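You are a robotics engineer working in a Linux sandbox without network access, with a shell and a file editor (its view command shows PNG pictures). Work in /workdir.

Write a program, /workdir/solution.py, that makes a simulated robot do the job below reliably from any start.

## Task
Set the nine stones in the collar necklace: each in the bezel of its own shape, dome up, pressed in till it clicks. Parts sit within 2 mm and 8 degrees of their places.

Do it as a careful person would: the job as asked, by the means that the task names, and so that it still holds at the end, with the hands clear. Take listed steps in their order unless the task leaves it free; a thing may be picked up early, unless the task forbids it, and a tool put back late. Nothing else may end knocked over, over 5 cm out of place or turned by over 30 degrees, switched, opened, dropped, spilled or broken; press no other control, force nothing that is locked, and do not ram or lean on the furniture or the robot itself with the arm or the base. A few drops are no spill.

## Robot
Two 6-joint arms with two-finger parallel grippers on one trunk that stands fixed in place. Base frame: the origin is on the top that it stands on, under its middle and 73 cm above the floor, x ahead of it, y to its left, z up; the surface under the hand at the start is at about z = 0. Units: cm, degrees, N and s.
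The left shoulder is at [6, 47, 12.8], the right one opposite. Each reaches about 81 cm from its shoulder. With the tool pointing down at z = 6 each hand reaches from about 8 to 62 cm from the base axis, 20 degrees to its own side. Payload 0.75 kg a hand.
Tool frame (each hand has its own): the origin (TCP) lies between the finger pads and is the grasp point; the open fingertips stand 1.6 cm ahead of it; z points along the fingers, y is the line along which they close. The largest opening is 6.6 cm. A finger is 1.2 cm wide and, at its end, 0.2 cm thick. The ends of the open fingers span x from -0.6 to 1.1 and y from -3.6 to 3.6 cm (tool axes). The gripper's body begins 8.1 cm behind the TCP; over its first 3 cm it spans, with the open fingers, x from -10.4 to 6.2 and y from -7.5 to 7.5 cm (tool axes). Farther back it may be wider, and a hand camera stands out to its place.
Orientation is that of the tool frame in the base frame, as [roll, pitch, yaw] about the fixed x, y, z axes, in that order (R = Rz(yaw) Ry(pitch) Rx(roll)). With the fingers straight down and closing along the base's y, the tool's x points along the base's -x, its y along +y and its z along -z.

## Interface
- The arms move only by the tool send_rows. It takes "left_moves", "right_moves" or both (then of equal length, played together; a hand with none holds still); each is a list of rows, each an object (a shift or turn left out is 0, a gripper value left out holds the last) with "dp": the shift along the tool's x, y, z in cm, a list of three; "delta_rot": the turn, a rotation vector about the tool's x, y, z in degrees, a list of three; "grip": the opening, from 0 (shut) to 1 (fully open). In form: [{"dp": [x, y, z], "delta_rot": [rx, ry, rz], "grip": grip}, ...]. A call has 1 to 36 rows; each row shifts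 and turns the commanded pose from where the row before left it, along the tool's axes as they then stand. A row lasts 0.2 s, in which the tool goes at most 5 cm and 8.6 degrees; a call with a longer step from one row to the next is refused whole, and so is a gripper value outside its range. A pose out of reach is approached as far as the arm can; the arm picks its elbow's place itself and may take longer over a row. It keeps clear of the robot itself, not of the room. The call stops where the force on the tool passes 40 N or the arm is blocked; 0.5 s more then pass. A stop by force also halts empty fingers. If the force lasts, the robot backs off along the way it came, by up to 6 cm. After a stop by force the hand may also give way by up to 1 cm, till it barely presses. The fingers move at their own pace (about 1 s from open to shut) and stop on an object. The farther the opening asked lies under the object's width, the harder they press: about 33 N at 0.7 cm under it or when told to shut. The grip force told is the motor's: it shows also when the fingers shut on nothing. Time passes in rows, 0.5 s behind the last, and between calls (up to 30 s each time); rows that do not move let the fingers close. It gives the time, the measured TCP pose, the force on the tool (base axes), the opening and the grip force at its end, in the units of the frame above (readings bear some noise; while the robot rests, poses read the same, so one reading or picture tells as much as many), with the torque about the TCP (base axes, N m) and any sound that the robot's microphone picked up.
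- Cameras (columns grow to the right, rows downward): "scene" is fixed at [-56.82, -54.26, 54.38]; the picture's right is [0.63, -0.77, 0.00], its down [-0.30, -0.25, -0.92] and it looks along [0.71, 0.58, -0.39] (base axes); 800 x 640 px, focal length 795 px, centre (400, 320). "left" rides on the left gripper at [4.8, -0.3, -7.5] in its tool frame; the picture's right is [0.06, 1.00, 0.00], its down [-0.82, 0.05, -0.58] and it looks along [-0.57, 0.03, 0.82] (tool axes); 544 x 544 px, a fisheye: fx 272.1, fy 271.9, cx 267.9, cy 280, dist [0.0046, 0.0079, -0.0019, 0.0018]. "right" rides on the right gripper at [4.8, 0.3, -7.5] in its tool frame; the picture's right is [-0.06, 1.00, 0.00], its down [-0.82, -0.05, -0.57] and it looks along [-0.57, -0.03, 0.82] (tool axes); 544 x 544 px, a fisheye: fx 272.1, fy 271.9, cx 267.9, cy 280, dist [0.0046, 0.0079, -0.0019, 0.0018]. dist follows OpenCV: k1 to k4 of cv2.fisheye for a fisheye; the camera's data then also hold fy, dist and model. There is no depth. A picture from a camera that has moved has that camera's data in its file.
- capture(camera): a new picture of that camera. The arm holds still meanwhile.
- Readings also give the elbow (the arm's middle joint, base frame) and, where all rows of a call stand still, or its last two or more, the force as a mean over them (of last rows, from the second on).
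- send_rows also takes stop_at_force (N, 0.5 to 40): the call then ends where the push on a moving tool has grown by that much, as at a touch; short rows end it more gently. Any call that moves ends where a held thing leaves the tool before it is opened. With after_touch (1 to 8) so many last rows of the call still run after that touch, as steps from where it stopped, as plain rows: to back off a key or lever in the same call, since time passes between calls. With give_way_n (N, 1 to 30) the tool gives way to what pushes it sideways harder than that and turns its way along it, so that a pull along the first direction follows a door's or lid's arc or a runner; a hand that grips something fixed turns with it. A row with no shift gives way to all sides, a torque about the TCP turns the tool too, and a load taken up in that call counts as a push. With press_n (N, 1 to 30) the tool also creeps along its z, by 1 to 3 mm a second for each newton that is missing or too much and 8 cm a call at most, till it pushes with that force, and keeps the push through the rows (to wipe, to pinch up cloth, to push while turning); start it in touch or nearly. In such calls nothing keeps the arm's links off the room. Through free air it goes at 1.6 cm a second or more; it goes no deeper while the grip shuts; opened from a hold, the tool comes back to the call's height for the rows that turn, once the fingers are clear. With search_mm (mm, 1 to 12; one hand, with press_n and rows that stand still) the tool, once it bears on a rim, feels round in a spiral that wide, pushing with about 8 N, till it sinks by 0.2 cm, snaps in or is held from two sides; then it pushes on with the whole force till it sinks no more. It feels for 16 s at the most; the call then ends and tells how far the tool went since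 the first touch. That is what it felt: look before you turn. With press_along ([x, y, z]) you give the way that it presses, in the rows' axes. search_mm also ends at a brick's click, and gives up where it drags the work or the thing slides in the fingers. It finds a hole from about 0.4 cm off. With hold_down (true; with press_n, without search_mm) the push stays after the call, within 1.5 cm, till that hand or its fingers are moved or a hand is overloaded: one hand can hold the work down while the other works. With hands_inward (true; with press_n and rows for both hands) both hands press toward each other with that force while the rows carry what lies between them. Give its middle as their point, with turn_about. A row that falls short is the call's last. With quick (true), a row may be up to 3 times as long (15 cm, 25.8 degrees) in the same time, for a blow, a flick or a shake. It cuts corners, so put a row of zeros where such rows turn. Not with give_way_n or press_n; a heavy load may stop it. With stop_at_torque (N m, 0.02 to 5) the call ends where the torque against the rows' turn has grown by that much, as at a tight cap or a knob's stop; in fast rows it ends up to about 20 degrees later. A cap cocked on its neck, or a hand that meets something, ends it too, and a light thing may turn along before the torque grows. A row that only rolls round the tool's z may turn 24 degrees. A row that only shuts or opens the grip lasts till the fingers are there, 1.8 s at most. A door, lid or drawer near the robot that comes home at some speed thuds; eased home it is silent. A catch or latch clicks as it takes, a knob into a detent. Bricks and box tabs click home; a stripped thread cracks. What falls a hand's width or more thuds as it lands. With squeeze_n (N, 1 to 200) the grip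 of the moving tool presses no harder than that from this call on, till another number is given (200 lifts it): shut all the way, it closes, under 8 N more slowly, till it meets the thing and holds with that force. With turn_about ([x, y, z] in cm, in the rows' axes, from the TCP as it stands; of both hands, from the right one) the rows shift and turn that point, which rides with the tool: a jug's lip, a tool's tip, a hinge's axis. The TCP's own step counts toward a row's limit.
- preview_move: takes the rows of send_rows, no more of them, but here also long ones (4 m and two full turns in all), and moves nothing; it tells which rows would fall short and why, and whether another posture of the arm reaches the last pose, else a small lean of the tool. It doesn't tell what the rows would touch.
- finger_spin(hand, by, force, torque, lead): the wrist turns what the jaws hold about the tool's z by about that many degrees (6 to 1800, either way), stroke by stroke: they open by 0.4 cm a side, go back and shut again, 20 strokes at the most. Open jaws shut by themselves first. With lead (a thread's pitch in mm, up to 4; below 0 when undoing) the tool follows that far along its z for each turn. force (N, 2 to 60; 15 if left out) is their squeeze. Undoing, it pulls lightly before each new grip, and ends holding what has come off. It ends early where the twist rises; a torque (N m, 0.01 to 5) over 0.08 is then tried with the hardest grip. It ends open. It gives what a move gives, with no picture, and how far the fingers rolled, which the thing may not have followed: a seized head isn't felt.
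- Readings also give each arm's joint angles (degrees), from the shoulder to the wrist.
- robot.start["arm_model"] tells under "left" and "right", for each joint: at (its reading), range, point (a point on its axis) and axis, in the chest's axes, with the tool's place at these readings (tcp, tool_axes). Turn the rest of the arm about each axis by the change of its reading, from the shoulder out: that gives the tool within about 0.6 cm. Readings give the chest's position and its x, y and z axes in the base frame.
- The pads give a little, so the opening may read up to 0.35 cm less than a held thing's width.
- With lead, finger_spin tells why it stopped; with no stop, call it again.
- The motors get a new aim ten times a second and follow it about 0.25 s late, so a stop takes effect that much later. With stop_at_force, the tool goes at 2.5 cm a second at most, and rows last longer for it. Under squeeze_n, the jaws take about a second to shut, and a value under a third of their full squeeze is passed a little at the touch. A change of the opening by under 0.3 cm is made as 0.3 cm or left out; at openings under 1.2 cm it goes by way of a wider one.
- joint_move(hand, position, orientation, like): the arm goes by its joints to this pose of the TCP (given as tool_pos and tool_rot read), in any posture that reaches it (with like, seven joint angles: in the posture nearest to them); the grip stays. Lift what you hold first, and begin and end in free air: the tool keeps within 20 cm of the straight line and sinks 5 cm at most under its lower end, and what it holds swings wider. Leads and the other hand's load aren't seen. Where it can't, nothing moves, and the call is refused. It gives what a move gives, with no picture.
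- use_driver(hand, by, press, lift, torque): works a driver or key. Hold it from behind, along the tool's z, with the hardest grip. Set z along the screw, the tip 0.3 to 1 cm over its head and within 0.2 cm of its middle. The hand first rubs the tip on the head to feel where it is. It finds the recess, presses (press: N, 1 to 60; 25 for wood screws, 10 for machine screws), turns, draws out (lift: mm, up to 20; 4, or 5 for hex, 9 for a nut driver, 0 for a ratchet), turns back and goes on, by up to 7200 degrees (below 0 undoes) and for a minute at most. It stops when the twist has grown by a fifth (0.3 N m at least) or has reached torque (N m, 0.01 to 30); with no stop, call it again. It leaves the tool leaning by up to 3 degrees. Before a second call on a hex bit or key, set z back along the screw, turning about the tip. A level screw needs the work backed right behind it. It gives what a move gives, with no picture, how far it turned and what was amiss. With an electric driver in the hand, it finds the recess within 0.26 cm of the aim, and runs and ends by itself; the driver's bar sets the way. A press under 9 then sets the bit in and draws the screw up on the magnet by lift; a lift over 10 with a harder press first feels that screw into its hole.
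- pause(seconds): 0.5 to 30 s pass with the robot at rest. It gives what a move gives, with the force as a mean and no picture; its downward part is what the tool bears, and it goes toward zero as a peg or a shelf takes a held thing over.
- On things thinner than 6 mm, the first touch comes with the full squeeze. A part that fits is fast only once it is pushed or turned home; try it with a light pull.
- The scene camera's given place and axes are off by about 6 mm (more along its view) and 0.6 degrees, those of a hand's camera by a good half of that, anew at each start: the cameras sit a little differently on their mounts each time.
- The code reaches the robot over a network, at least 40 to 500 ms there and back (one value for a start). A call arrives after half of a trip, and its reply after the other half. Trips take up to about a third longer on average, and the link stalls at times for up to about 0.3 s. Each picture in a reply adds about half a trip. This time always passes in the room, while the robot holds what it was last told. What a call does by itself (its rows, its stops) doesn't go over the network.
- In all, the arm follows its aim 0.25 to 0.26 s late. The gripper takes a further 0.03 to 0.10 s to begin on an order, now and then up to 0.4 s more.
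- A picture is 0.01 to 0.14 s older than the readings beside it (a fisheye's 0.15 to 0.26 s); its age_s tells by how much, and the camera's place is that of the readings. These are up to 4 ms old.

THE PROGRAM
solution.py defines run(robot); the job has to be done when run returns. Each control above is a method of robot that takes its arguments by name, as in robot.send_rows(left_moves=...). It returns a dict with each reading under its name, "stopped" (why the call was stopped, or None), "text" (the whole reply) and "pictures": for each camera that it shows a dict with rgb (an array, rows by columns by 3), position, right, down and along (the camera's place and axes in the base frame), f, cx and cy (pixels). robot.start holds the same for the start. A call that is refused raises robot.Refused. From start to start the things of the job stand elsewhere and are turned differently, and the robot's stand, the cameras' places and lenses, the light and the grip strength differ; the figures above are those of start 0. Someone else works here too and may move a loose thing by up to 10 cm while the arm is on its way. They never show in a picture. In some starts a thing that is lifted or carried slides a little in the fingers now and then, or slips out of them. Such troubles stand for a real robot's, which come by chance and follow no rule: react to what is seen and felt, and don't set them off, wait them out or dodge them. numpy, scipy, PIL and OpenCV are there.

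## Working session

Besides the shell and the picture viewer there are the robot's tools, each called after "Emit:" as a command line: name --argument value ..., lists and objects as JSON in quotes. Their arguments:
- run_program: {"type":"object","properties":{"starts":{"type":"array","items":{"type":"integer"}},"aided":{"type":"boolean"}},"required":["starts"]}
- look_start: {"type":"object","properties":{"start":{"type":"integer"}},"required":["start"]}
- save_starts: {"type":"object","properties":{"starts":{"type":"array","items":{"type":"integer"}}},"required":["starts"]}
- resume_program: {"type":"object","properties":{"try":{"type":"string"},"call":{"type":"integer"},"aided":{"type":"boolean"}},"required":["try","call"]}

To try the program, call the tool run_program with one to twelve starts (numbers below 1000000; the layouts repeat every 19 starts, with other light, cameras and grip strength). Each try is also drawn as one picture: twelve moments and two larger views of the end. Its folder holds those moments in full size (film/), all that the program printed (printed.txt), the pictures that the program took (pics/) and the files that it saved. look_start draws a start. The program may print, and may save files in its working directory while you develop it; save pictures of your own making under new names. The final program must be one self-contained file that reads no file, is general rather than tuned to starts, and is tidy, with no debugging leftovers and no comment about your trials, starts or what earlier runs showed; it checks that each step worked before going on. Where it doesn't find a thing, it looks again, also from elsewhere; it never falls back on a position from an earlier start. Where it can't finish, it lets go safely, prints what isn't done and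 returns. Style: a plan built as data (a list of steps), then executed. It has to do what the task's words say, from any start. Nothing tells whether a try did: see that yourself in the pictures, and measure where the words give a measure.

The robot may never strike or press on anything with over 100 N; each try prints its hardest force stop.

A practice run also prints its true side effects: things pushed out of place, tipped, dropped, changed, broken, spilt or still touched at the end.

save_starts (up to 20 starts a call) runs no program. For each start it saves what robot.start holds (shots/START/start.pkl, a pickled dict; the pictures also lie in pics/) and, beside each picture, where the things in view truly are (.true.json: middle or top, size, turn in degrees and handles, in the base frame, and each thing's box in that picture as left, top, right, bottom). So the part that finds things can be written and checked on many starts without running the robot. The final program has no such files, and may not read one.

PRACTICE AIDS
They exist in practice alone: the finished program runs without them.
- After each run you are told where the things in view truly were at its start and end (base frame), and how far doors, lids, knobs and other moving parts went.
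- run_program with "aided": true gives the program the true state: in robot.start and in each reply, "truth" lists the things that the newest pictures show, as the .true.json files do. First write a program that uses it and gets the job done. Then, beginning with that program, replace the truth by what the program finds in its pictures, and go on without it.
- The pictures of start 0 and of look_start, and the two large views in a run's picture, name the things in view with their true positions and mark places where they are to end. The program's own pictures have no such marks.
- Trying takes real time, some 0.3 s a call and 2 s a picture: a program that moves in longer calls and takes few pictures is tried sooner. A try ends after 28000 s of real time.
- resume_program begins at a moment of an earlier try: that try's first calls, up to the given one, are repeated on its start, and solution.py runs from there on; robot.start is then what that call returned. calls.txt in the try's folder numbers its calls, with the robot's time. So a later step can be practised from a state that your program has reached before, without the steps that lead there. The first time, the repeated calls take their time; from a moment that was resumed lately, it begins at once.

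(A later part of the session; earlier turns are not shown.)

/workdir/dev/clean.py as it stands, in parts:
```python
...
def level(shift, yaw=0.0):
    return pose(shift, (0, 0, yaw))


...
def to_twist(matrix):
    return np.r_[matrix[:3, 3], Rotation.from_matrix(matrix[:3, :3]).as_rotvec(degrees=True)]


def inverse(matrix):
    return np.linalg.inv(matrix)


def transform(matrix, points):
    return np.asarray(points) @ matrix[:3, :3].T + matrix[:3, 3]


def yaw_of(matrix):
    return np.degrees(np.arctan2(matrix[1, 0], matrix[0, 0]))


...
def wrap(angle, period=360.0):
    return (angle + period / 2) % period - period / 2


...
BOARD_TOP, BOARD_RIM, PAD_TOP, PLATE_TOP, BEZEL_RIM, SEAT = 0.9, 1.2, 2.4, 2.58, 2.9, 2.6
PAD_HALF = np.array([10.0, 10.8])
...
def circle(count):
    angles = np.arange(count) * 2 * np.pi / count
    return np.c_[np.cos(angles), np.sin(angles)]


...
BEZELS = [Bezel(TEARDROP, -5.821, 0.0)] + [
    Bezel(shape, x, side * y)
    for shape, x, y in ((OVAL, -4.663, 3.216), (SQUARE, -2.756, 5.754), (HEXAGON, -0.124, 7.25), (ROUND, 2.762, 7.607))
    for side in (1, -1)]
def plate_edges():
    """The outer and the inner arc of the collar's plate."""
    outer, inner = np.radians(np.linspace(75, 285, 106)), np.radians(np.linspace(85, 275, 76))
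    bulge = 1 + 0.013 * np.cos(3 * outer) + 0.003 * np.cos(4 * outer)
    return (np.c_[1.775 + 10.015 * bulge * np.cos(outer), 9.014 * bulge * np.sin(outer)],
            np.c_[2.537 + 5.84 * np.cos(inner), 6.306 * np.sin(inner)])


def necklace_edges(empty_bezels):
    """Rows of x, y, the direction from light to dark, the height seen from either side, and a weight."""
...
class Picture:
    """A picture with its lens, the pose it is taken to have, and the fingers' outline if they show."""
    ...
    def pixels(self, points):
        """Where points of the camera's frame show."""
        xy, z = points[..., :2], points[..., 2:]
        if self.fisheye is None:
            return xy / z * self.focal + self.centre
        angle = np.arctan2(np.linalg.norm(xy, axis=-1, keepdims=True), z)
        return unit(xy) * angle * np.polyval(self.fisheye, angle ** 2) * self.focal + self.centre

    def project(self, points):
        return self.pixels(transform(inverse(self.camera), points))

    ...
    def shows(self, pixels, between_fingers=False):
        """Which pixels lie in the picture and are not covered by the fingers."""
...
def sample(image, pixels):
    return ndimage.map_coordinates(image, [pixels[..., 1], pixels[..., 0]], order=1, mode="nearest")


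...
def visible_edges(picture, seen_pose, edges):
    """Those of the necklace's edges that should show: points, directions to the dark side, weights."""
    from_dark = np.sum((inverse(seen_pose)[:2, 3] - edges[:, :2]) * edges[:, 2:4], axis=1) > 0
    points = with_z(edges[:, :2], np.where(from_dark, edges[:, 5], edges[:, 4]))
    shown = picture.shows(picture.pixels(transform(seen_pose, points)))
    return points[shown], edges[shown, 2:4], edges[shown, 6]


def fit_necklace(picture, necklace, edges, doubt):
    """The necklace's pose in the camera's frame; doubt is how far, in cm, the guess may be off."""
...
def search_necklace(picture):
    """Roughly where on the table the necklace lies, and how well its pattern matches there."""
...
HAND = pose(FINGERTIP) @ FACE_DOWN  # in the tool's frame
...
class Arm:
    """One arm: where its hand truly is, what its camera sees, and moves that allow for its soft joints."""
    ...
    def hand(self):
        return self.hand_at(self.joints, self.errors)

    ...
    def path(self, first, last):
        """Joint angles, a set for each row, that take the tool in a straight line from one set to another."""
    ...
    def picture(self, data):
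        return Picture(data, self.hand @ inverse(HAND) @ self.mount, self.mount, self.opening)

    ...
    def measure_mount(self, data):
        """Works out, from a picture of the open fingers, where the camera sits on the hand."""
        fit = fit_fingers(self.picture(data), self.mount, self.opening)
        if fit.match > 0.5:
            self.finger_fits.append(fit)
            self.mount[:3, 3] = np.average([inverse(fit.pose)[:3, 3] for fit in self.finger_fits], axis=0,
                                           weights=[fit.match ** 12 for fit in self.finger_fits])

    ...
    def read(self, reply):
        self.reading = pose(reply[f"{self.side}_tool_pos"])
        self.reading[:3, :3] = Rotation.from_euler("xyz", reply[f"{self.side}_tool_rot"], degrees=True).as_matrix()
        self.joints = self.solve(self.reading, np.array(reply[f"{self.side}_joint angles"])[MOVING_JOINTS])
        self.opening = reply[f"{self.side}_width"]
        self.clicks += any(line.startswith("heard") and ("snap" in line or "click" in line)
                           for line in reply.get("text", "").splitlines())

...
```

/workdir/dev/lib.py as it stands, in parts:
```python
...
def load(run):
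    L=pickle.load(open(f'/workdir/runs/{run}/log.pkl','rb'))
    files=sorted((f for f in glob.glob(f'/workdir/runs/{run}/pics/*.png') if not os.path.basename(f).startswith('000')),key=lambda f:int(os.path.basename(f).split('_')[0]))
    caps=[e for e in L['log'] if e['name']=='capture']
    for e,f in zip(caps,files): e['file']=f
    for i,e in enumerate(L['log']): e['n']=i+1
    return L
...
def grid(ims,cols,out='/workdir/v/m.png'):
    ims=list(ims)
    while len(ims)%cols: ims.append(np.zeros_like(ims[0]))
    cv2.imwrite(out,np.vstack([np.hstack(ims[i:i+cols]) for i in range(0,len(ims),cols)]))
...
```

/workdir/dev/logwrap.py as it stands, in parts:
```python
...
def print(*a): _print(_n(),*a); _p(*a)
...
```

```bash
cd /workdir; cat dev/logwrap.py dev/lib.py; ls runs/017_start103 runs/017_start103/pics | head -40; head -120 runs/017_start103/trace.txt
```

```text
# ---- development wrapper
import pickle as _pickle, time as _time, traceback as _tb
_TRACE=[]
def _p(*a): _TRACE.append(' '.join(str(x) for x in a))
_print=print
def print(*a): _print(_n(),*a); _p(*a)
class _Log:
    def __init__(s,r):
        s._r=r; s.start=r.start; s.Refused=r.Refused; s.log=[]; s.tag=''; s.t0=_time.time(); s.clock=0
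    def __getattr__(s,name):
        def f(**k):
            t=_time.time()
            o=getattr(s._r,name)(**k)
            s.clock=o.get('clock',s.clock)
            kept=dict(o)
            if 'clock' in o: s.last=o
            if name=='preview_move': kept.pop('truth',None)
            if 'pictures' in o: kept['pictures']={c:{a:b for a,b in p.items() if a!='rgb'} for c,p in (o['pictures'] or {}).items()}
            s.log.append(dict(name=name,tag=s.tag,args=k,out=kept,wall=_time.time()-t))
            if name=='preview_move':
                if 'fall short' in o['text']: _p('   #%d preview'%len(s.log),o['text'][:120])
            elif name!='capture':
                extra=[l for l in o['text'].split('\n') if not l.startswith(('clock','left_','right_','chest','left joints','right joints','stops so far'))]
                if extra or o.get('stopped'): _p('   #%d TEXT'%len(s.log),extra,o.get('stopped'))
            return o
        return f
    def note(s,**k):
        if s.log: s.log[-1].setdefault('notes',{}).update(k)
_R=[None]
def _patch(owner,name,after=None,before=None):
    f=getattr(owner,name) if not isinstance(owner,dict) else owner[name]
    def g(*a,**k):
        c=before(*a,**k) if before else None
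        r=f(*a,**k)
        if after: after(r,c,*a,**k)
        return r
    if isinstance(owner,dict): owner[name]=g
    else: setattr(owner,name,g)
def _n(): return '#%d t=%.0f'%(len(_R[0].log),_R[0].clock)
def _err(s,hand):
    e=to_twist(s.hand@inverse(hand)); e[:3]=s.hand[:3,3]-hand[:3,3]; return e
def _move_after(r,c,s,hand,*a,**k):
    _R[0].note(hand=s.hand,target=hand,q=s.joints,q0=c[0],goal=c[1],aimq=s.solve(s.aim,s.joints),lag=s.lag.state.copy(),lag0=c[2],touching=k.get('touching',False),side=s.side)
    _p('  ',_n(),s.side[0],'touch' if k.get('touching') else 'move',hand[:3,3],'%.0f'%yaw_of(hand),'err',_err(s,hand),'F',np.array(_R[0].last[s.side+'_wrist_force']),'w',s.opening)
_patch(Arm,'move',_move_after,lambda s,hand,*a,**k:(s.joints.copy(),s.without_sticking(s.joints_for(hand)),s.lag.state.copy()))
_patch(Arm,'push',lambda r,c,s,hand,f:_p('  ',_n(),s.side[0],'push',f,'err',_err(s,hand),'F',np.array(_R[0].last.get(s.side+'_mean force') or _R[0].last[s.side+'_wrist_force'])))
_patch(Arm,'grip',lambda r,c,s,o:_p('  ',_n(),s.side[0],'grip %.2f'%o,'moved',s.hand[:3,3]-c[:3,3],'w',s.opening,_R[0].last[s.side+'_gripper_force']),lambda s,*a,**k:s.hand)
_patch(Arm,'calibrate',lambda r,c,s,N,fit:_p('  ',_n(),s.side[0],'calib pts',fit.points,'match %.2f'%fit.match,'pred miss',c),lambda s,N,fit:to_twist(inverse(fit.pose)@inverse(s.hand@inverse(HAND)@s.mount)@N))
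_patch(Arm,'measure_mount',lambda r,c,s,d:_p('  ',_n(),s.side[0],'mount',s.mount[:3,3],[(round(float(f.match),2),inverse(f.pose)[:3,3]) for f in s.finger_fits[-1:]]))
def _look_after(r,c,s): _R[0].note(camera=r.camera,mount=s.mount.copy(),opening=s.opening,hand=s.hand,q=s.joints,side=s.side)
_patch(Arm,'look',_look_after)
def _fs_after(r,c,picture,shape,guess,sigmas,*a):
    if sigmas[0]<1:
        _R[0].log[-1].setdefault('fits',[]).append((shape.name,guess,r.pose,r.match,sigmas))
        _p('  ',_n(),'fit_stone',shape.name,'match %.2f'%r.match,'vs guess',to_twist(inverse(guess)@r.pose),'world',to_twist(picture.camera@r.pose))
_patch(globals(),'fit_stone',_fs_after)
def _ms_after(r,c,picture,shape,*a):
    _R[0].log[-1].setdefault('fits',[]).append((shape.name,None,inverse(picture.camera)@r[0],r[1],None))
    _p('  ',_n(),'measure_stone',shape.name,'match %.2f'%r[1],to_twist(r[0]))
_patch(globals(),'measure_stone',_ms_after)
def _step_before(name):
    def f(job,*a):
        o=a[0] if a else None
        _R[0].tag=name
        _p(_n(),'STEP',name,getattr(o,'side',''),*((o.stone.shape.name,o.arm.side,o.stone.pose[:3,3],'bezel',BEZELS.index(o.bezel)) if isinstance(o,Order) else ()))
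    return f
def _step_after(r,c,job,*a):
    o=a[0] if a else None
    _R[0].note(necklace=job.necklace,held=getattr(o,'held',None),empty=[BEZELS.index(b) for b in job.empty])
    if o is None and job.necklace is not None: _p('    necklace',to_twist(job.necklace),'loose',[(s.shape.name[0],s.pose[:3,3].round(1).tolist()) for s in job.loose])
    if isinstance(o,Order) and o.held is not None and _R[0].tag in ('pick_up','carry'): _p('    held',to_twist(o.held))
for _s in _STEPS:
    if hasattr(Job,_s): _patch(Job,_s,_step_after,_step_before(_s))
_run=run
def run(robot):
    np.set_printoptions(precision=2,suppress=True,linewidth=250)
    r=_R[0]=_Log(robot)
    try: _run(r)
    except Exception: _tb.print_exc(file=__import__('sys').stdout)
    finally:
        print('wall',round(_time.time()-r.t0),'in pictures',round(sum(e['wall'] for e in r.log if e['name']=='capture')),'n',sum(e['name']=='capture' for e in r.log),'in moves',round(sum(e['wall'] for e in r.log if e['name']!='capture')),'clock',r.clock)
        open('trace.txt','w').write('\n'.join(_TRACE)+'\n')
        _pickle.dump(dict(start=robot.start,log=r.log),open('log.pkl','wb'))
import pickle,sys,glob,os,json,numpy as np
exec(''.join(open('/workdir/dev/'+f).read() for f in ('p1_geometry.py','p2_vision.py','p3_arm.py','p4_job.py')))
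np.set_printoptions(precision=2,suppress=True,linewidth=200)
def load(run):
    L=pickle.load(open(f'/workdir/runs/{run}/log.pkl','rb'))
    files=sorted((f for f in glob.glob(f'/workdir/runs/{run}/pics/*.png') if not os.path.basename(f).startswith('000')),key=lambda f:int(os.path.basename(f).split('_')[0]))
    caps=[e for e in L['log'] if e['name']=='capture']
    for e,f in zip(caps,files): e['file']=f
    for i,e in enumerate(L['log']): e['n']=i+1
    return L
def pic(e):
    side=e['args']['camera']; d=dict(e['out']['pictures'][side]); d['rgb']=cv2.imread(e['file'])[:,:,::-1].copy()
    n=e.get('notes',{})
    return Picture(d,n.get('camera',np.eye(4)),n.get('mount'),n.get('opening'))
def draw(P,items,centre=None,half=60,scale=6):
    c=np.array(centre if centre is not None else (272,272)); o=np.clip(np.round(c-half),0,544-2*half).astype(int)
    im=cv2.resize(np.uint8(P.rgb[o[1]:o[1]+2*half,o[0]:o[0]+2*half,::-1]),None,fx=scale,fy=scale,interpolation=cv2.INTER_CUBIC)
    for px,col,kind in items:
        p=(px-o+.5)*scale-.5
        if kind=='hull': cv2.polylines(im,[np.int32(cv2.convexHull(np.float32(p))*8)],True,col,1,cv2.LINE_AA,3)
        else:
            for x in p: cv2.circle(im,(int(x[0]),int(x[1])),1,col,-1)
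    return im
def grid(ims,cols,out='/workdir/v/m.png'):
    ims=list(ims)
    while len(ims)%cols: ims.append(np.zeros_like(ims[0]))
    cv2.imwrite(out,np.vstack([np.hstack(ims[i:i+cols]) for i in range(0,len(ims),cols)]))
SH={s.name:s for s in SHAPES}
runs/017_start103:
calls.txt
film
film.png
log.pkl
pics
printed.txt
solution.py
trace.txt

runs/017_start103/pics:
000_left.json
000_left.png
000_right.json
000_right.png
000_scene.json
000_scene.png
008_left.json
008_left.png
012_left.json
012_left.png
016_left.json
016_left.png
022_right.json
022_right.png
026_right.json
026_right.png
030_right.json
030_right.png
033_right.json
033_right.png
037_right.json
037_right.png
041_right.json
041_right.png
045_right.json
045_right.png
048_right.json
048_right.png
052_right.json
#0 t=0 STEP find_necklace left
   #3 t=5 r move [ 32. -47.  20.] 180 err [ 0.11 -0.08 -0.11 -0.1   0.2  -0.4 ] F [4.8 1.7 2.1] w 6.6
   #6 t=9 l move [24. 20. 27.] 180 err [ 0.26  0.05  0.02  0.1   0.1  -0.5 ] F [ 4.7 -4.5  2.4] w 6.6
   #7 t=9 l mount [ 5.13 -0.11 -7.61] [(0.88, array([ 5.13, -0.11, -7.61]))]
   #7 t=9 l calib pts 644 match 0.85 pred miss [ 0.31  1.74 -0.26  2.74 -0.49 -0.01]
#7 t=9 STEP calibrate left
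   #9 t=14 l move [26.44 16.59 10.  ] 180 err [-0.1  -0.23 -0.05  0.02 -0.17 -0.07] F [-0.9  0.9  2. ] w 6.6
   #10 t=14 l mount [ 5.13 -0.11 -7.6 ] [(0.88, array([ 5.13, -0.11, -7.59]))]
   #10 t=14 l calib pts 502 match 0.98 pred miss [ 0.22  0.08 -0.15 -0.19  0.09  0.3 ]
   #12 t=23 l move [19.44 16.59 10.  ] 0 err [-0.3   0.07 -0.11  0.06  0.14  0.37] F [ 1.4 -1.6 -1.3] w 6.6
   #13 t=23 l mount [ 5.13 -0.11 -7.59] [(0.83, array([ 5.13, -0.11, -7.57]))]
   #13 t=23 l calib pts 473 match 0.98 pred miss [-0.05 -0.04 -0.02 -0.55  0.33  0.05]
#13 t=23 STEP find_necklace right
   #15 t=32 l move [32. 47. 20.] 180 err [-0.07 -0.07  0.19  0.13 -0.67 -0.21] F [-4.  -1.1 -2.7] w 6.6
   #17 t=36 r move [ 24. -20.  27.] 180 err [0.05 0.   0.33 0.2  0.   0.5 ] F [-2.2 -4.3 -3.4] w 6.6
   #18 t=36 r mount [ 5.08  0.57 -7.93] [(0.99, array([ 5.08,  0.57, -7.93]))]
   #20 t=40 r move [ 36. -24.  24.] 180 err [-0.27  0.13  0.04  0.2  -0.   -0.1 ] F [-6.6 -3.3 -3.3] w 6.6
   #21 t=40 r mount [ 5.08  0.56 -7.94] [(0.97, array([ 5.09,  0.56, -7.95]))]
   #23 t=44 r move [ 14. -24.  24.] 180 err [-0.09  0.01 -0.1   0.4  -0.2   0.2 ] F [2.5 4.5 1.8] w 6.6
   #24 t=44 r mount [ 5.08  0.57 -7.93] [(0.92, array([ 5.09,  0.57, -7.91]))]
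   #26 t=49 r move [28. -4. 19.] 180 err [ 0.46 -0.09 -0.33  0.1  -0.1  -0.2 ] F [-4.7 -8.7 -3.6] w 6.6
   #27 t=49 r mount [ 5.08  0.57 -7.93] [(1.0, array([ 5.08,  0.56, -7.93]))]
   #29 t=54 r move [ 40. -10.  16.] 180 err [ 0.02  0.02  0.12 -0.1   0.1  -0.4 ] F [-6.6 -7.  -3.1] w 6.6
   #30 t=54 r mount [ 5.08  0.57 -7.93] [(1.0, array([ 5.08,  0.57, -7.93]))]
Setback: the necklace wasn't found.
#30 t=54 STEP find_necklace right
   #32 t=58 r move [ 24. -20.  27.] 180 err [ 0.17  0.15  0.21  0.2  -0.2   0.5 ] F [4.6 4.5 3.6] w 6.6
   #33 t=58 r mount [ 5.08  0.57 -7.93] [(0.99, array([ 5.08,  0.57, -7.93]))]
   #35 t=62 r move [ 36. -24.  24.] 180 err [-0.08 -0.02  0.08  0.    0.2  -0.  ] F [-6.3 -3.5 -3.3] w 6.6
   #36 t=62 r mount [ 5.08  0.57 -7.93] [(0.98, array([ 5.08,  0.56, -7.94]))]
   #38 t=67 r move [ 14. -24.  24.] 180 err [ 0.2  -0.07 -0.08  0.   -0.1   0.2 ] F [3.2 3.7 2.6] w 6.6
   #39 t=67 r mount [ 5.08  0.57 -7.93] [(0.94, array([ 5.09,  0.57, -7.91]))]
   #41 t=72 r move [28. -4. 19.] 180 err [-0.33 -0.1  -0.04 -0.2   0.1  -0.2 ] F [-5.  -7.7 -3.2] w 6.6
   #42 t=72 r mount [ 5.08  0.57 -7.93] [(1.0, array([ 5.08,  0.56, -7.93]))]
   #42 t=72 r calib pts 524 match 0.93 pred miss [ 1.79 -0.53 -1.09 -2.31 -4.57  0.47]
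#42 t=72 STEP calibrate right
   #44 t=76 r move [26.44  2.59 10.  ] 180 err [-0.2   0.06 -0.27 -0.18  0.01  0.59] F [-4.3 -9.3 -0.5] w 6.6
   #45 t=76 r mount [ 5.08  0.57 -7.93] [(0.97, array([ 5.08,  0.56, -7.93]))]
   #45 t=76 r calib pts 523 match 0.90 pred miss [-0.07 -0.15 -0.03 -0.28  0.67 -0.13]
   #47 t=85 r move [19.44  2.59 10.  ] 0 err [ 0.02 -0.13  0.14  0.16  0.12 -0.53] F [ 2.4 10.   0.7] w 6.6
   #48 t=85 r mount [ 5.08  0.57 -7.93] [(0.96, array([ 5.08,  0.57, -7.92]))]
   #48 t=85 r calib pts 462 match 0.92 pred miss [-0.1  -0.02 -0.08  0.48  0.32 -0.16]
#48 t=85 STEP find_stones 
    necklace [22.44  9.59  0.    0.    0.    0.8 ] loose [('t', [22.6, -12.0, 0.9]), ('o', [17.6, -4.4, 0.9]), ('s', [13.0, 34.4, 0.9]), ('s', [28.1, -10.2, 0.9]), ('h', [26.4, 24.5, 0.9]), ('h', [28.2, -5.0, 0.9]), ('r', [15.3, -12.5, 0.9]), ('r', [31.3, 24.3, 0.9]), ('o', [20.6, 30.9, 0.9])]
#48 t=85 STEP pick_up  square right [ 28.14 -10.18   0.9 ] bezel 4
   #51 t=90 r move [ 28.14 -10.18   5.8 ] -1 err [-0.01 -0.06  0.09 -0.06  0.15 -0.12] F [ 4.2  7.1 -0.4] w 6.6
   #52 t=90 measure_stone square match 0.92 [ 28.01 -10.23   0.87   0.     0.    25.32]
   #55 t=95 r move [ 28.01 -10.23   4.8 ] 25 err [ 0.03  0.08  0.07 -0.12  0.09 -0.21] F [-1.  -0.6  2.5] w 2.79
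   #56 t=96 r move [ 28.01 -10.23   2.62] 25 err [0.08 0.21 0.15 0.02 0.01 0.12] F [ 0.3 -1.8  2.1] w 2.79
   #57 t=98 r move [ 28.01 -10.23   3.22] 25 err [ 0.05  0.05 -0.15  0.05 -0.09  0.1 ] F [ 4.2  6.2 -1.9] w 2.79
   #58 t=100 r move [ 28.01 -10.23   2.62] 25 err [ 0.05  0.09  0.16  0.15 -0.25  0.25] F [-0.2  0.3  3.1] w 2.79
   #59 t=102 r move [ 28.01 -10.23   1.27] 25 err [ 0.1   0.07  0.06  0.16 -0.09 -0.01] F [-0.7  1.1  2.6] w 2.79
   #60 t=103 r grip 0.00 moved [ 0.02  0.   -0.04] w 1.67 32.9
    held [-0.14  0.   -0.42  0.    0.    0.  ]
#60 t=103 STEP carry  square right [ 28.01 -10.23   0.87] bezel 4
   #62 t=106 r move [ 28.13 -10.16   5.4 ] 25 err [ 0.18  0.18  0.05  0.38 -0.29 -0.22] F [ 1.2  1.8 -3.8] w 1.67
   #63 t=109 r move [19.9   3.8   5.42] 1 err [-0.04 -0.07  0.27  0.08 -0.08  0.25] F [-2.5 -9.5 -1.2] w 1.67
   #64 t=109 fit_stone square match 0.92 vs guess [-0.02  0.01 -0.08 -0.57 -0.55 -0.77] world [19.7   3.74  5.2  -0.49 -0.64  0.28]
   #64 t=109 r calib pts 355 match 0.89 pred miss [ 0.08 -0.01 -0.05  0.1  -0.13 -0.15]
    held [-0.15  0.01 -0.53 -0.54 -0.72 -0.86]
#64 t=109 STEP lower_in  square right [ 28.01 -10.23   0.87] bezel 4
   #65 t=111 r move [19.92  3.79  4.23] 2 err [-0.1  -0.   -0.02 -0.34 -0.22 -0.04] F [-0.9 -0.1  2.7] w 1.67
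   #66 t=113 r move [19.92  3.79  3.63] 2 err [ 0.03 -0.01 -0.18 -0.23 -0.1  -0.26] F [-0.8 -0.1  2.4] w 1.67
   #67 t=115 r move [19.92  3.79  4.23] 2 err [ 0.02  0.06 -0.02  0.45 -0.18 -0.02] F [-0.1  3.6 -3.2] w 1.67
   #68 t=117 r move [19.92  3.79  3.63] 2 err [-0.03  0.02 -0.02  0.23  0.13  0.02] F [-0.5  1.3  1.3] w 1.67
   #69 t=118 r touch [19.92  3.79  3.05] 2 err [-0.04 -0.02  0.1  -0.06  0.12 -0.03] F [-0.8 -1.7  3.4] w 1.67
   #70 t=120 r grip 2.37 moved [-0.06 -0.09 -0.29] w 2.38 0.7
   #71 t=122 r move [19.82  3.68  4.07] 2 err [ 0.    0.08 -0.02  0.49 -0.   -0.02] F [ 0.7  4.9 -2.8] w 2.38
   #72 t=123 r move [19.82  3.76  5.8 ] 2 err [ 0.01  0.04 -0.03  0.29 -0.12  0.02] F [ 0.   0.9 -3. ] w 2.38
#72 t=123 STEP check_seat  square right [ 28.01 -10.23   0.87] bezel 4
   #73 t=123 r calib pts 349 match 0.89 pred miss [ 0.01  0.01 -0.03  0.05 -0.07 -0.  ]
   #73 t=123 fit_stone square match 0.95 vs guess [0.   0.02 0.03 0.65 3.02 1.2 ] world [19.76  3.8   2.77  0.57  3.1   2.  ]
#73 t=123 STEP press  square right [ 28.01 -10.23   0.87] bezel 4
   #76 t=127 r move [19.76  3.8   5.8 ] 2 err [-0.17  0.22  0.22  0.63 -0.13  0.29] F [-1.4 -8.3  0.1] w 0.0
   #77 t=129 r move [19.76  3.8   5.  ] 2 err [-0.12 -0.34 -0.22 -0.37  0.15  0.13] F [-1.  -1.3  1.5] w 0.0
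   #78 t=130 r move [19.76  3.8   4.4 ] 2 err [0.   0.17 0.27 0.13 0.07 0.1 ] F [-2.4 -6.2  0.7] w 0.0
   #79 t=132 r move [19.76  3.8   5.  ] 2 err [-0.04 -0.1  -0.31 -0.57  0.23 -0.  ] F [ 2.   8.8 -0.7] w 0.0
   #80 t=134 r move [19.76  3.8   4.4 ] 2 err [-0.05 -0.14  0.06 -0.46  0.15  0.03] F [2.1 9.1 0.2] w 0.0
   #81 t=136 r move [19.76  3.8   5.  ] 2 err [0.06 0.2  0.09 0.13 0.06 0.05] F [ 1.   5.7 -2.4] w 0.0
   #82 t=138 r move [19.76  3.8   4.4 ] 2 err [ 0.   -0.11 -0.12 -0.16  0.07  0.06] F [2.2 5.9 1.2] w 0.0
   #83 t=139 r touch [19.76  3.8   4.  ] 2 err [-0.05 -0.07  0.08  0.03  0.18  0.09] F [-1.1 -3.4  2.5] w 0.0
   #84 t=141 r push 8 err [-0.03 -0.09  0.01 -0.06  0.08  0.09] F [-1.14 -1.35 11.48]
   #85 TEXT ['heard: snap'] None
   #85 t=144 r push 20 err [-0.04 -0.09 -0.14  0.04 -0.01  0.21] F [-0.3   1.9  22.55]
   #86 t=146 r push 0 err [-0.01 -0.06 -0.14 -0.05 -0.02  0.1 ] F [-0.17 -1.   -0.81]
   #87 t=148 r move [19.76  3.8   4.9 ] 2 err [ 0.01  0.16 -0.    0.14 -0.04  0.09] F [ 0.3  0.6 -3.8] w 0.0
   #88 t=149 r move [19.76  3.8   5.8 ] 2 err [ 0.04  0.06  0.01  0.13 -0.05 -0.  ] F [-0.9  0.5 -4. ] w 0.0
#88 t=149 STEP pick_up  hexagonal right [28.21 -5.01  0.9 ] bezel 6
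   #91 t=153 r move [28.21 -5.01  5.8 ] 2 err [ 0.01 -0.32 -0.03 -0.27  0.01 -0.16] F [3.7 7.8 0. ] w 6.56
   #92 t=153 measure_stone hexagonal match 0.84 [28.36 -4.98  0.91  0.    0.   62.76]
   #95 t=158 r move [28.36 -4.98  4.8 ] -27 err [0.09 0.28 0.04 0.16 0.   0.32] F [-2.4 -4.3  0.4] w 2.86
   #96 t=159 r move [28.36 -4.98  2.66] -27 err [ 0.01  0.07  0.26  0.26 -0.07  0.14] F [0.6 0.5 1.7] w 2.86
   #97 t=161 r move [28.36 -4.98  1.31] -27 err [-0.04 -0.07  0.12  0.25 -0.1   0.19] F [1.  0.2 2.5] w 2.86
   #98 t=162 r grip 0.00 moved [-0.02 -0.04 -0.09] w 1.8 33.0
    held [   0.      0.     -0.43   -0.     -0.   -150.  ]
#98 t=162 STEP carry  hexagonal right [28.36 -4.98  0.91] bezel 6
   #100 t=165 r move [28.29 -5.1   5.4 ] -27 err [ 0.09 -0.07 -0.27 -0.35 -0.   -0.08] F [ 0.7  1.  -2.7] w 1.8
   #101 t=172 r move [22.42  2.33  5.43] 151 err [ 0.02 -0.01 -0.09  0.06 -0.1   0.17] F [-2.2 -5.6  0.6] w 1.8
   #102 t=172 fit_stone hexagonal match 0.96 vs guess [ 0.01  0.01 -0.05  0.97 -0.1  -0.27] world [22.44  2.33  4.86  1.03 -0.19  0.7 ]
   #102 t=172 r calib pts 290 match 0.89 pred miss [-0.02  0.02  0.02 -0.51  0.15 -0.09]
    held [   0.03   -0.03   -0.41    0.17   -0.79 -150.35]
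#102 t=172 STEP lower_in  hexagonal right [28.36 -4.98  0.91] bezel 6
   #103 t=175 r move [22.43  2.29  4.11] 151 err [-0.06  0.02  0.02 -0.04  0.18 -0.28] F [0.9 0.8 2.7] w 1.8
   #104 t=177 r move [22.43  2.29  3.51] 151 err [-0.03  0.03 -0.04 -0.04  0.2  -0.22] F [-0.1  0.9  1.9] w 1.8
   #105 t=179 r touch [22.43  2.29  2.93] 151 err [-0.04  0.09  0.25  0.19  0.2  -0.18] F [0.2 1.8 8.3] w 1.8
   #106 t=180 r grip 2.50 moved [ 0.02 -0.16 -0.38] w 2.52 0.6
   #107 t=182 r move [22.41  2.23  4.01] 151 err [ 0.09  0.05  0.2   0.38 -0.36 -0.03] F [ 0.8  4.2 -2.3] w 2.48
   #108 t=184 r move [22.5   2.29  5.8 ] 151 err [ 0.04 -0.04 -0.25 -0.29  0.11  0.05] F [-0.7  0.5 -4. ] w 2.48
#108 t=184 STEP check_seat  hexagonal right [28.36 -4.98  0.91] bezel 6
   #109 t=184 r calib pts 271 match 0.88 pred miss [-0.04  0.02  0.02 -0.29  0.01 -0.03]
   #109 t=184 fit_stone hexagonal match 0.82 vs guess [-0.02  0.07  0.08 -0.74  0.88 -1.08] world [22.43  2.37  2.72 -0.46  0.87 -0.25]
#109 t=184 STEP press  hexagonal right [28.36 -4.98  0.91] bezel 6
   #112 t=187 r move [22.42  2.34  5.8 ] 151 err [-0.05 -0.04 -0.22 -0.18  0.12 -0.09] F [ 3.5 10.  -0.5] w 0.0
   #113 t=189 r move [22.42  2.34  5.  ] 151 err [-0.06 -0.16 -0.14 -0.13  0.01 -0.09] F [1.  2.9 1.9] w 0.0
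   #114 t=191 r move [22.42  2.34  4.4 ] 151 err [-0.04 -0.1  -0.2  -0.62  0.16 -0.05] F [-3.  -8.7 -0.3] w 0.0
   #115 t=193 r move [22.42  2.34  5.  ] 151 err [ 0.09  0.    0.01 -0.1  -0.13 -0.03] F [ 0.6  0.7 -4.8] w 0.0
   #116 t=194 r move [22.42  2.34  4.4 ] 151 err [ 0.08  0.06  0.2   0.3  -0.22  0.02] F [0.5 0.3 2.8] w 0.0
   #117 t=196 r move [22.42  2.34  5.  ] 151 err [ 0.08  0.08  0.03 -0.01 -0.18 -0.04] F [ 0.2  1.7 -4. ] w 0.0
   #118 t=198 r move [22.42  2.34  4.4 ] 151 err [ 0.04  0.02  0.05 -0.13  0.01 -0.08] F [-2.  -4.7  0.8] w 0.0
   #119 t=200 r touch [22.42  2.34  4.  ] 151 err [ 0.04  0.04  0.09  0.13 -0.12 -0.03] F [1.4 1.7 3.7] w 0.0
```

```bash
cd /workdir/dev; cat > r1.py <<'E'
exec(open('/workdir/dev/lib.py').read())
import time
L=load('017_start103')
class R: start=L['start']
arm=Arm(R,'right')
N=[e['notes']['necklace'] for e in L['log'] if 'necklace' in e.get('notes',{})][0]
ims=[]
for e in L['log'][:43]:
    if e['name']=='send_rows' or e['name']=='joint_move': arm.read(e['out'])
    if e['name']=='capture' and e['args']['camera']=='right':
        d=dict(e['out']['pictures']['right']); d['rgb']=cv2.imread(e['file'])[:,:,::-1].copy()
        arm.measure_mount(d)
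        P=arm.picture(d)
        sc,g=search_necklace(P)
        edges=necklace_edges(BEZELS)
        f=fit_necklace(P,g,edges,1.2)
        print(e['n'],'score %.2f'%sc,to_twist(g),'match %.2f'%f.match,f.points,to_twist(P.camera@f.pose))
        im=np.uint8(P.rgb[:,:,::-1]).copy()
        for T,col in ((inverse(P.camera)@g,(0,0,255)),(f.pose,(0,255,0))):
            pts,_,_=visible_edges(P,T,edges)
            for p in P.pixels(transform(T,pts))[::2]: cv2.circle(im,(int(p[0]),int(p[1])),1,col,-1)
        ims.append(im)
grid(ims[:6],3)
E
python3 r1.py
```

```text
18 score 0.60 [ 46.6 -18.7   0.    0.    0.    0. ] match 0.00 0 [ 45.4 -19.9  -0.8   0.    0.   -3. ]
21 score 0.60 [ 49.3 -25.    0.    0.    0.    0. ] match 0.00 0 [ 49.  -25.   -0.8  -0.    0.   -3. ]
24 score 0.58 [ 42.1 -32.8   0.    0.    0.    0. ] match 0.00 0 [ 40.9 -34.   -0.8   0.   -0.   -3. ]
27 score 0.61 [46.3 -5.5  0.   0.   0.   0. ] match 0.00 0 [46.  -6.7 -0.8 -0.   0.  -3. ]
30 score 0.59 [ 49.  -12.7   0.    0.    0.    0. ] match 0.00 0 [ 50.2 -12.7  -0.8  -0.   -0.   -3. ]
33 score 0.60 [ 46.6 -18.4   0.    0.    0.    0. ] match 0.00 0 [ 45.4 -19.6  -0.8  -0.    0.   -3. ]
36 score 0.59 [ 49.3 -25.3   0.    0.    0.    0. ] match 0.00 0 [ 48.1 -25.9  -0.8  -0.    0.   -3. ]
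39 score 0.59 [ 42.4 -32.8   0.    0.    0.    0. ] match 0.00 0 [ 41.2 -34.   -0.8  -0.    0.   -3. ]
42 score 0.60 [20.8 10.4  0.   0.   0.   0. ] match 0.93 524 [20.74 10.06  1.25  2.27  4.59  0.33]
```

View /workdir/v/m.png

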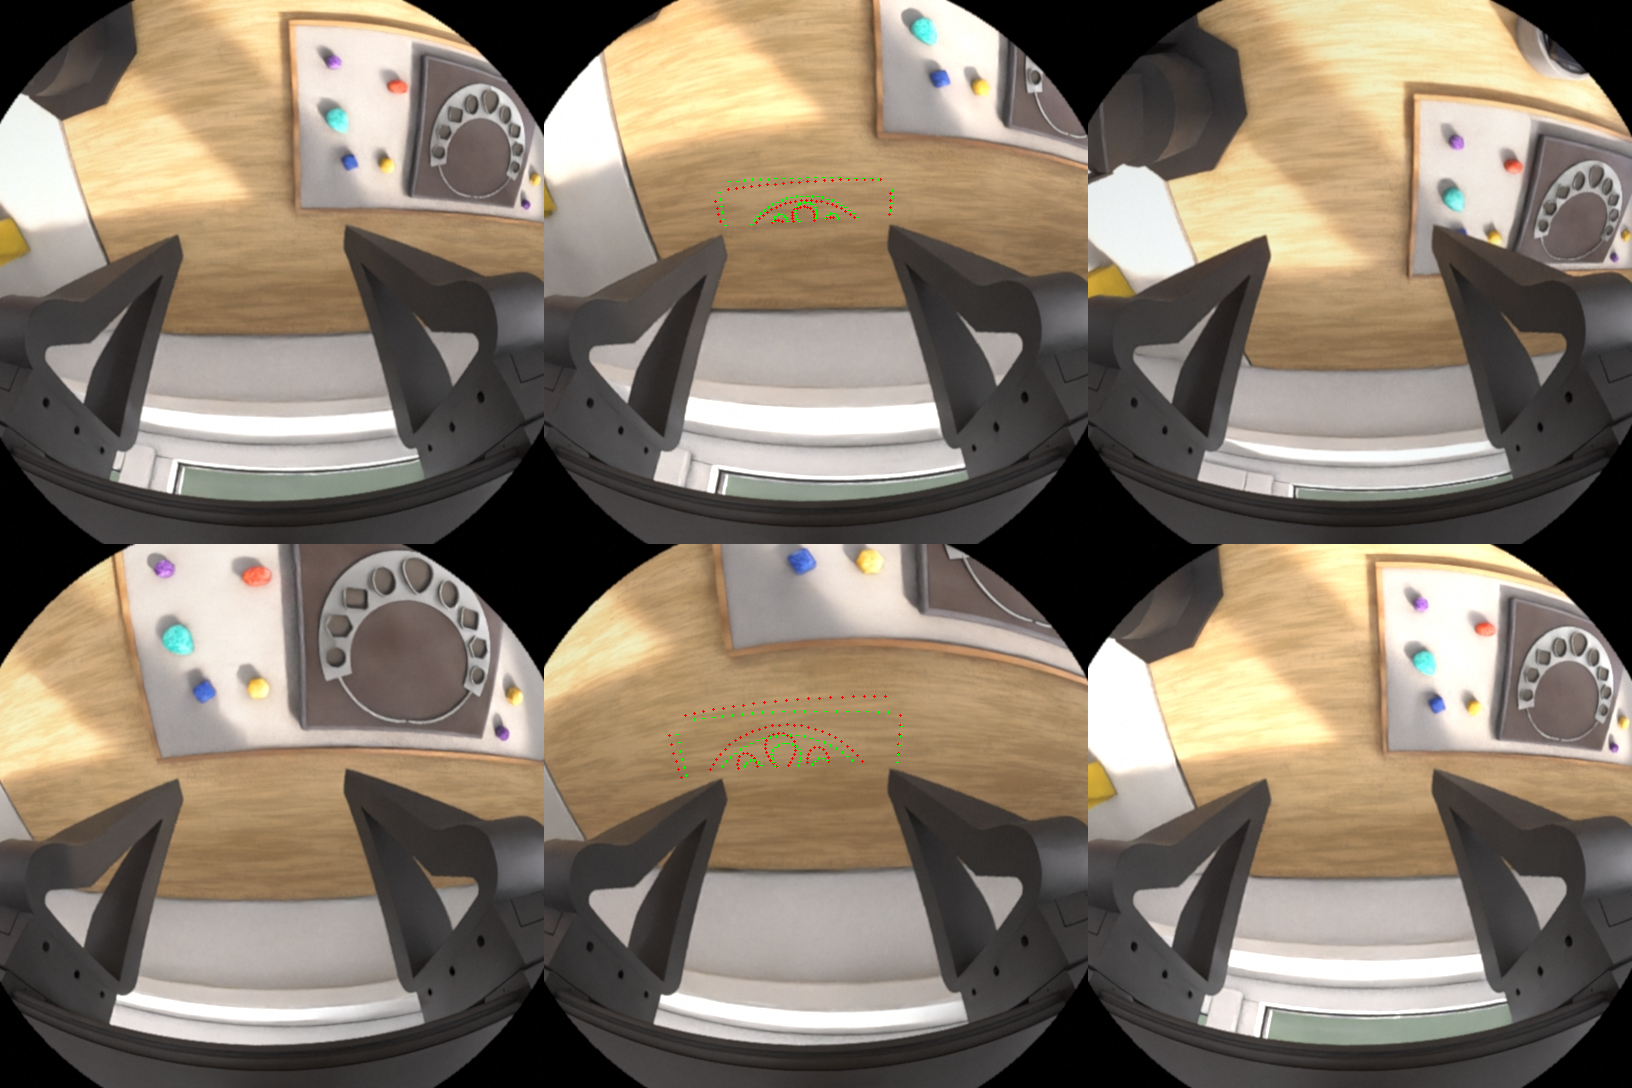

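```bash
cd /workdir/dev; nproc; cat > r2.py <<'E'
exec(open('/workdir/dev/lib.py').read())
from multiprocessing import Pool
def pics(run):
    L=load(run)
    class R: start=L['start']
    arms={s:Arm(R,s) for s in ('left','right')}
    N=[e['notes']['necklace'] for e in L['log'] if 'necklace' in e.get('notes',{})][0]
    out=[]
    for e in L['log']:
        if e['tag'] not in ('find_necklace','calibrate'): continue
        if e['name'] in('send_rows','joint_move'):
            for a in arms.values(): a.read(e['out'])
        if e['name']=='capture':
            s=e['args']['camera']; arm=arms[s]
            d=dict(e['out']['pictures'][s]); d['rgb']=cv2.imread(e['file'])[:,:,::-1].copy()
            arm.measure_mount(d)
            out.append((run,e['n'],e['tag'],s,d,arm.hand@inverse(HAND)@arm.mount,arm.mount.copy(),arm.opening,N))
    return out
runs=[os.path.basename(r) for r in sorted(glob.glob('/workdir/runs/01[567]_*')) if os.path.exists(r+'/log.pkl')]
with Pool(4) as p: A=sum(p.map(pics,runs),[])
pickle.dump(A,open('/workdir/dev/lookouts.pkl','wb')); print(len(A),sum(a[2]=='find_necklace' for a in A))
E
time python3 r2.py
```

```text
2
193 73
real	0m9.876s
user	0m18.352s
sys	0m0.830s
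```

```bash
cd /workdir/dev; cat > r3.py <<'E'
exec(open('/workdir/dev/lib.py').read())
from multiprocessing import Pool
cv2.setNumThreads(1)
A=pickle.load(open('/workdir/dev/lookouts.pkl','rb'))
cell,half=0.3,42
xs, ys = np.arange(-5, 62, cell), np.arange(-55, 55, cell)
outer, inner = plate_edges()
pad = PAD_HALF * [[1, 1], [1, -1], [-1, -1], [-1, 1]]
areas = [(pad, 0), (np.vstack([outer, inner[::-1]]), 1)] + [(b.shape.outline + [b.x, b.y], 0) for b in BEZELS]
def pattern(yaw):
    p=np.ones((2*half+1,)*2,np.float32)
    for polygon, value in areas:
        corners = polygon @ level((0, 0, 0), yaw)[:2, :2].T / cell + half
        cv2.fillPoly(p, [np.int32(np.round(corners[:, ::-1]))], value)
    return p
def band(im,a,b): return cv2.GaussianBlur(im,(0,0),a)-(cv2.GaussianBlur(im,(0,0),b) if b else 0)
PAT=[pattern(y) for y in range(0,360,6)]
def one(a):
    run,n,tag,s,d,cam,mount,op,N=a
    P=Picture(d,cam,mount,op)
    vis=len(visible_edges(P,inverse(cam)@N,necklace_edges(BEZELS))[0])
    table = np.stack([*np.meshgrid(xs, ys, indexing="ij"), np.full((len(xs), len(ys)), PLATE_TOP)], -1)
    px=P.project(table); shown=P.shows(px,True)
    res=[]
    for src,b in ((P.rgb.mean(2),0),(P.grey,0),(P.grey,8),(P.rgb.mean(2),8),(P.grey,4)):
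        br=np.log(sample(src,px)+20)
        if b:
            w=np.float32(shown); br=np.float32(br)
            plan=(br-cv2.GaussianBlur(br*w,(0,0),b)/np.maximum(cv2.GaussianBlur(w,(0,0),b),1e-3))*w
            plan=plan+np.float32(0.02*np.random.randn(*plan.shape))
        else: plan=np.where(shown,br,br[shown].mean()).astype(np.float32)
        S=np.stack([cv2.matchTemplate(plan,band(p,1.2,b),cv2.TM_CCOEFF_NORMED) for p in PAT])
        X,Y=np.meshgrid(xs[half:-half],ys[half:-half],indexing='ij')
        near=(np.hypot(X-N[0,3],Y-N[1,3])<5)[None]&(abs(wrap(np.arange(0,360,6)-yaw_of(N)))<13)[:,None,None]
        res+= [S[near].max(),S[~near].max()]
    return [vis]+res
B=[a for a in A if a[2]=='find_necklace']+[a for a in A if a[2]!='find_necklace'][::6]
with Pool(2) as p: Rr=np.array(p.map(one,B))
for a,r in zip(B,Rr):
    if min(r[1::2]-r[2::2])<0.03: print(a[0],a[1],a[3],r)
g=Rr[:,0]>300
print((Rr[g,1::2]-Rr[g,2::2]).min(0),(Rr[g,1::2]-Rr[g,2::2]).mean(0))
E
time python3 r3.py
```

```text
015_start11 7 left [644.     0.62   0.66   0.51   0.63   0.36   0.48   0.41   0.48   0.3    0.36]
015_start11 10 left [191.     0.56   0.55   0.5    0.51   0.25   0.31   0.27   0.3    0.19   0.24]
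015_start11 21 right [632.     0.57   0.51   0.5    0.61   0.46   0.35   0.46   0.31   0.48   0.32]
015_start2 18 right [632.     0.64   0.59   0.56   0.63   0.55   0.38   0.56   0.37   0.54   0.37]
015_start8 18 right [616.     0.51   0.5    0.47   0.58   0.31   0.35   0.31   0.32   0.34   0.3 ]
016_start10 7 left [644.     0.74   0.69   0.66   0.68   0.51   0.5    0.55   0.5    0.43   0.39]
016_start10 18 right [636.     0.69   0.52   0.61   0.6    0.59   0.37   0.61   0.38   0.59   0.38]
016_start12 4 left [638.     0.72   0.66   0.62   0.61   0.4    0.42   0.5    0.44   0.3    0.33]
016_start16 7 left [644.     0.77   0.69   0.69   0.67   0.56   0.49   0.62   0.51   0.48   0.39]
016_start16 18 right [633.     0.5    0.51   0.45   0.54   0.37   0.37   0.36   0.33   0.37   0.31]
016_start16 21 right [124.     0.44   0.46   0.32   0.42   0.26   0.38   0.25   0.36   0.21   0.3 ]
016_start16 24 right [575.     0.41   0.56   0.34   0.59   0.25   0.3    0.26   0.26   0.26   0.25]
017_start101 18 right [633.     0.7    0.53   0.6    0.58   0.5    0.37   0.54   0.38   0.48   0.36]
017_start103 18 right [624.     0.56   0.6    0.52   0.61   0.33   0.36   0.33   0.39   0.35   0.3 ]
017_start103 21 right [115.     0.41   0.6    0.42   0.62   0.35   0.39   0.34   0.39   0.25   0.29]
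017_start103 24 right [588.     0.55   0.58   0.45   0.6    0.25   0.38   0.28   0.34   0.32   0.32]
017_start103 27 right [580.     0.6    0.61   0.57   0.62   0.42   0.34   0.4    0.33   0.38   0.29]
017_start103 30 right [53.    0.4   0.59  0.39  0.58  0.34  0.37  0.33  0.37  0.21  0.29]
017_start103 33 right [623.     0.56   0.6    0.52   0.61   0.33   0.37   0.32   0.4    0.36   0.3 ]
017_start103 36 right [108.     0.4    0.59   0.41   0.61   0.35   0.39   0.34   0.39   0.25   0.3 ]
017_start103 39 right [584.     0.54   0.59   0.44   0.61   0.25   0.37   0.29   0.36   0.3    0.33]
017_start103 42 right [613.     0.6    0.6    0.58   0.62   0.42   0.35   0.4    0.33   0.38   0.29]
017_start105 7 left [644.     0.74   0.69   0.67   0.68   0.52   0.5    0.56   0.49   0.44   0.39]
017_start106 7 left [642.     0.63   0.65   0.54   0.63   0.42   0.47   0.46   0.48   0.33   0.35]
017_start106 10 left [172.     0.56   0.55   0.5    0.52   0.25   0.3    0.25   0.3    0.18   0.24]
017_start106 21 right [628.     0.58   0.5    0.51   0.59   0.46   0.34   0.47   0.32   0.5    0.34]
017_start107 4 left [635.     0.72   0.65   0.61   0.6    0.44   0.41   0.52   0.43   0.35   0.32]
017_start112 18 right [615.     0.55   0.51   0.47   0.52   0.42   0.33   0.43   0.33   0.46   0.36]
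016_start16 10 left [479.     0.56   0.57   0.52   0.56   0.37   0.37   0.39   0.38   0.32   0.3 ]
017_start106 13 left [280.     0.5    0.47   0.46   0.44   0.3    0.26   0.32   0.28   0.28   0.25]
[-0.15 -0.25 -0.13 -0.07 -0.07] [0.13 0.09 0.15 0.16 0.16]
real	0m23.477s
user	0m44.173s
sys	0m0.862s
```

```bash
cd /workdir/dev; python3 - <<'E'
s=open('r3.py').read()
s=s.replace("for src,b in ((P.rgb.mean(2),0),(P.grey,0),(P.grey,8),(P.rgb.mean(2),8),(P.grey,4)):","ch=np.linalg.norm(P.chroma,axis=0); m=P.rgb.mean(2)\n    for src,b,pv in ((m+2*ch,0,1),(m+2*ch,0,.5),(m+2*ch,16,.6),(m+ch,0,.5),(m+2*ch,8,.6),(np.minimum(m+2*ch,170),0,.6)):")
s=s.replace("def pattern(yaw):","def pattern(yaw,pv):").replace("[:, ::-1]))], value)","[:, ::-1]))], value*pv)").replace("PAT=[pattern(y) for y in range(0,360,6)]","").replace("for p in PAT]","for p in [pattern(y,pv) for y in range(0,360,6)]]")
s=s.replace("if min(r[1::2]-r[2::2])<0.03:","if min(r[1::2]-r[2::2])<0.02:")
s=s.replace("near=(np.hypot(X-N[0,3],Y-N[1,3])<5)[None]&(abs(wrap(np.arange(0,360,6)-yaw_of(N)))<13)[:,None,None]","nr=(np.hypot(X-N[0,3],Y-N[1,3])<6); near=nr[None]&(abs(wrap(np.arange(0,360,6)-yaw_of(N)))<13)[:,None,None]")
s=s.replace("res+= [S[near].max(),S[~near].max()]","res+= [S[near].max(),S[:,~nr].max()]; res2.append(S[near].max()-S[~near&nr[None]].max())").replace("res=[]","res=[];res2=[]").replace("return [vis]+res","return [vis]+res,res2")
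s=s.replace("Rr=np.array(p.map(one,B))","O=p.map(one,B); Rr=np.array([o[0] for o in O]); R2=np.array([o[1] for o in O])")
s+="print(R2[g].min(0),R2[g].mean(0))\n"
open('r3.py','w').write(s)
E
time python3 r3.py
```

```text
015_start11 7 left [644.     0.72   0.65   0.78   0.73   0.61   0.57   0.74   0.72   0.46   0.48   0.61   0.6 ]
015_start11 10 left [191.     0.58   0.55   0.61   0.61   0.49   0.45   0.59   0.58   0.31   0.3    0.57   0.55]
015_start11 21 right [632.     0.62   0.48   0.61   0.47   0.43   0.37   0.57   0.45   0.38   0.31   0.48   0.46]
015_start17 18 right [617.     0.68   0.45   0.66   0.46   0.52   0.39   0.64   0.46   0.45   0.28   0.45   0.46]
015_start8 18 right [616.     0.54   0.45   0.57   0.48   0.39   0.38   0.56   0.44   0.27   0.31   0.55   0.46]
016_start16 18 right [633.     0.54   0.47   0.57   0.48   0.36   0.41   0.53   0.47   0.25   0.31   0.51   0.48]
016_start16 21 right [124.     0.51   0.57   0.5    0.54   0.47   0.36   0.49   0.52   0.38   0.25   0.34   0.36]
016_start16 24 right [575.     0.52   0.51   0.58   0.56   0.35   0.34   0.52   0.59   0.28   0.27   0.34   0.58]
017_start103 21 right [115.     0.33   0.46   0.33   0.47   0.36   0.46   0.36   0.51   0.35   0.34   0.28   0.33]
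017_start103 24 right [588.     0.65   0.51   0.71   0.53   0.43   0.39   0.67   0.54   0.39   0.27   0.54   0.54]
017_start103 27 right [580.     0.59   0.41   0.65   0.42   0.47   0.48   0.64   0.47   0.37   0.38   0.55   0.44]
017_start103 30 right [53.    0.32  0.41  0.31  0.42  0.34  0.36  0.37  0.46  0.34  0.28  0.24  0.32]
017_start103 36 right [108.     0.32   0.46   0.33   0.48   0.36   0.48   0.35   0.52   0.34   0.35   0.28   0.42]
017_start103 39 right [584.     0.65   0.51   0.71   0.53   0.42   0.39   0.66   0.54   0.39   0.28   0.52   0.54]
017_start103 42 right [613.     0.59   0.41   0.67   0.43   0.48   0.46   0.65   0.48   0.37   0.36   0.59   0.45]
017_start106 10 left [172.     0.58   0.56   0.59   0.59   0.49   0.46   0.58   0.57   0.31   0.31   0.55   0.54]
017_start112 18 right [615.     0.6    0.45   0.62   0.46   0.46   0.41   0.58   0.45   0.39   0.29   0.43   0.47]
017_start106 13 left [280.     0.52   0.5    0.56   0.55   0.36   0.32   0.54   0.54   0.31   0.22   0.46   0.43]
[ 0.01  0.02 -0.06 -0.07 -0.06 -0.24] [0.26 0.26 0.22 0.26 0.25 0.21]
[ 0.01  0.   -0.04  0.   -0.08 -0.  ] [0.13 0.07 0.09 0.08 0.1  0.1 ]
real	0m37.699s
user	1m10.640s
sys	0m0.965s
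```

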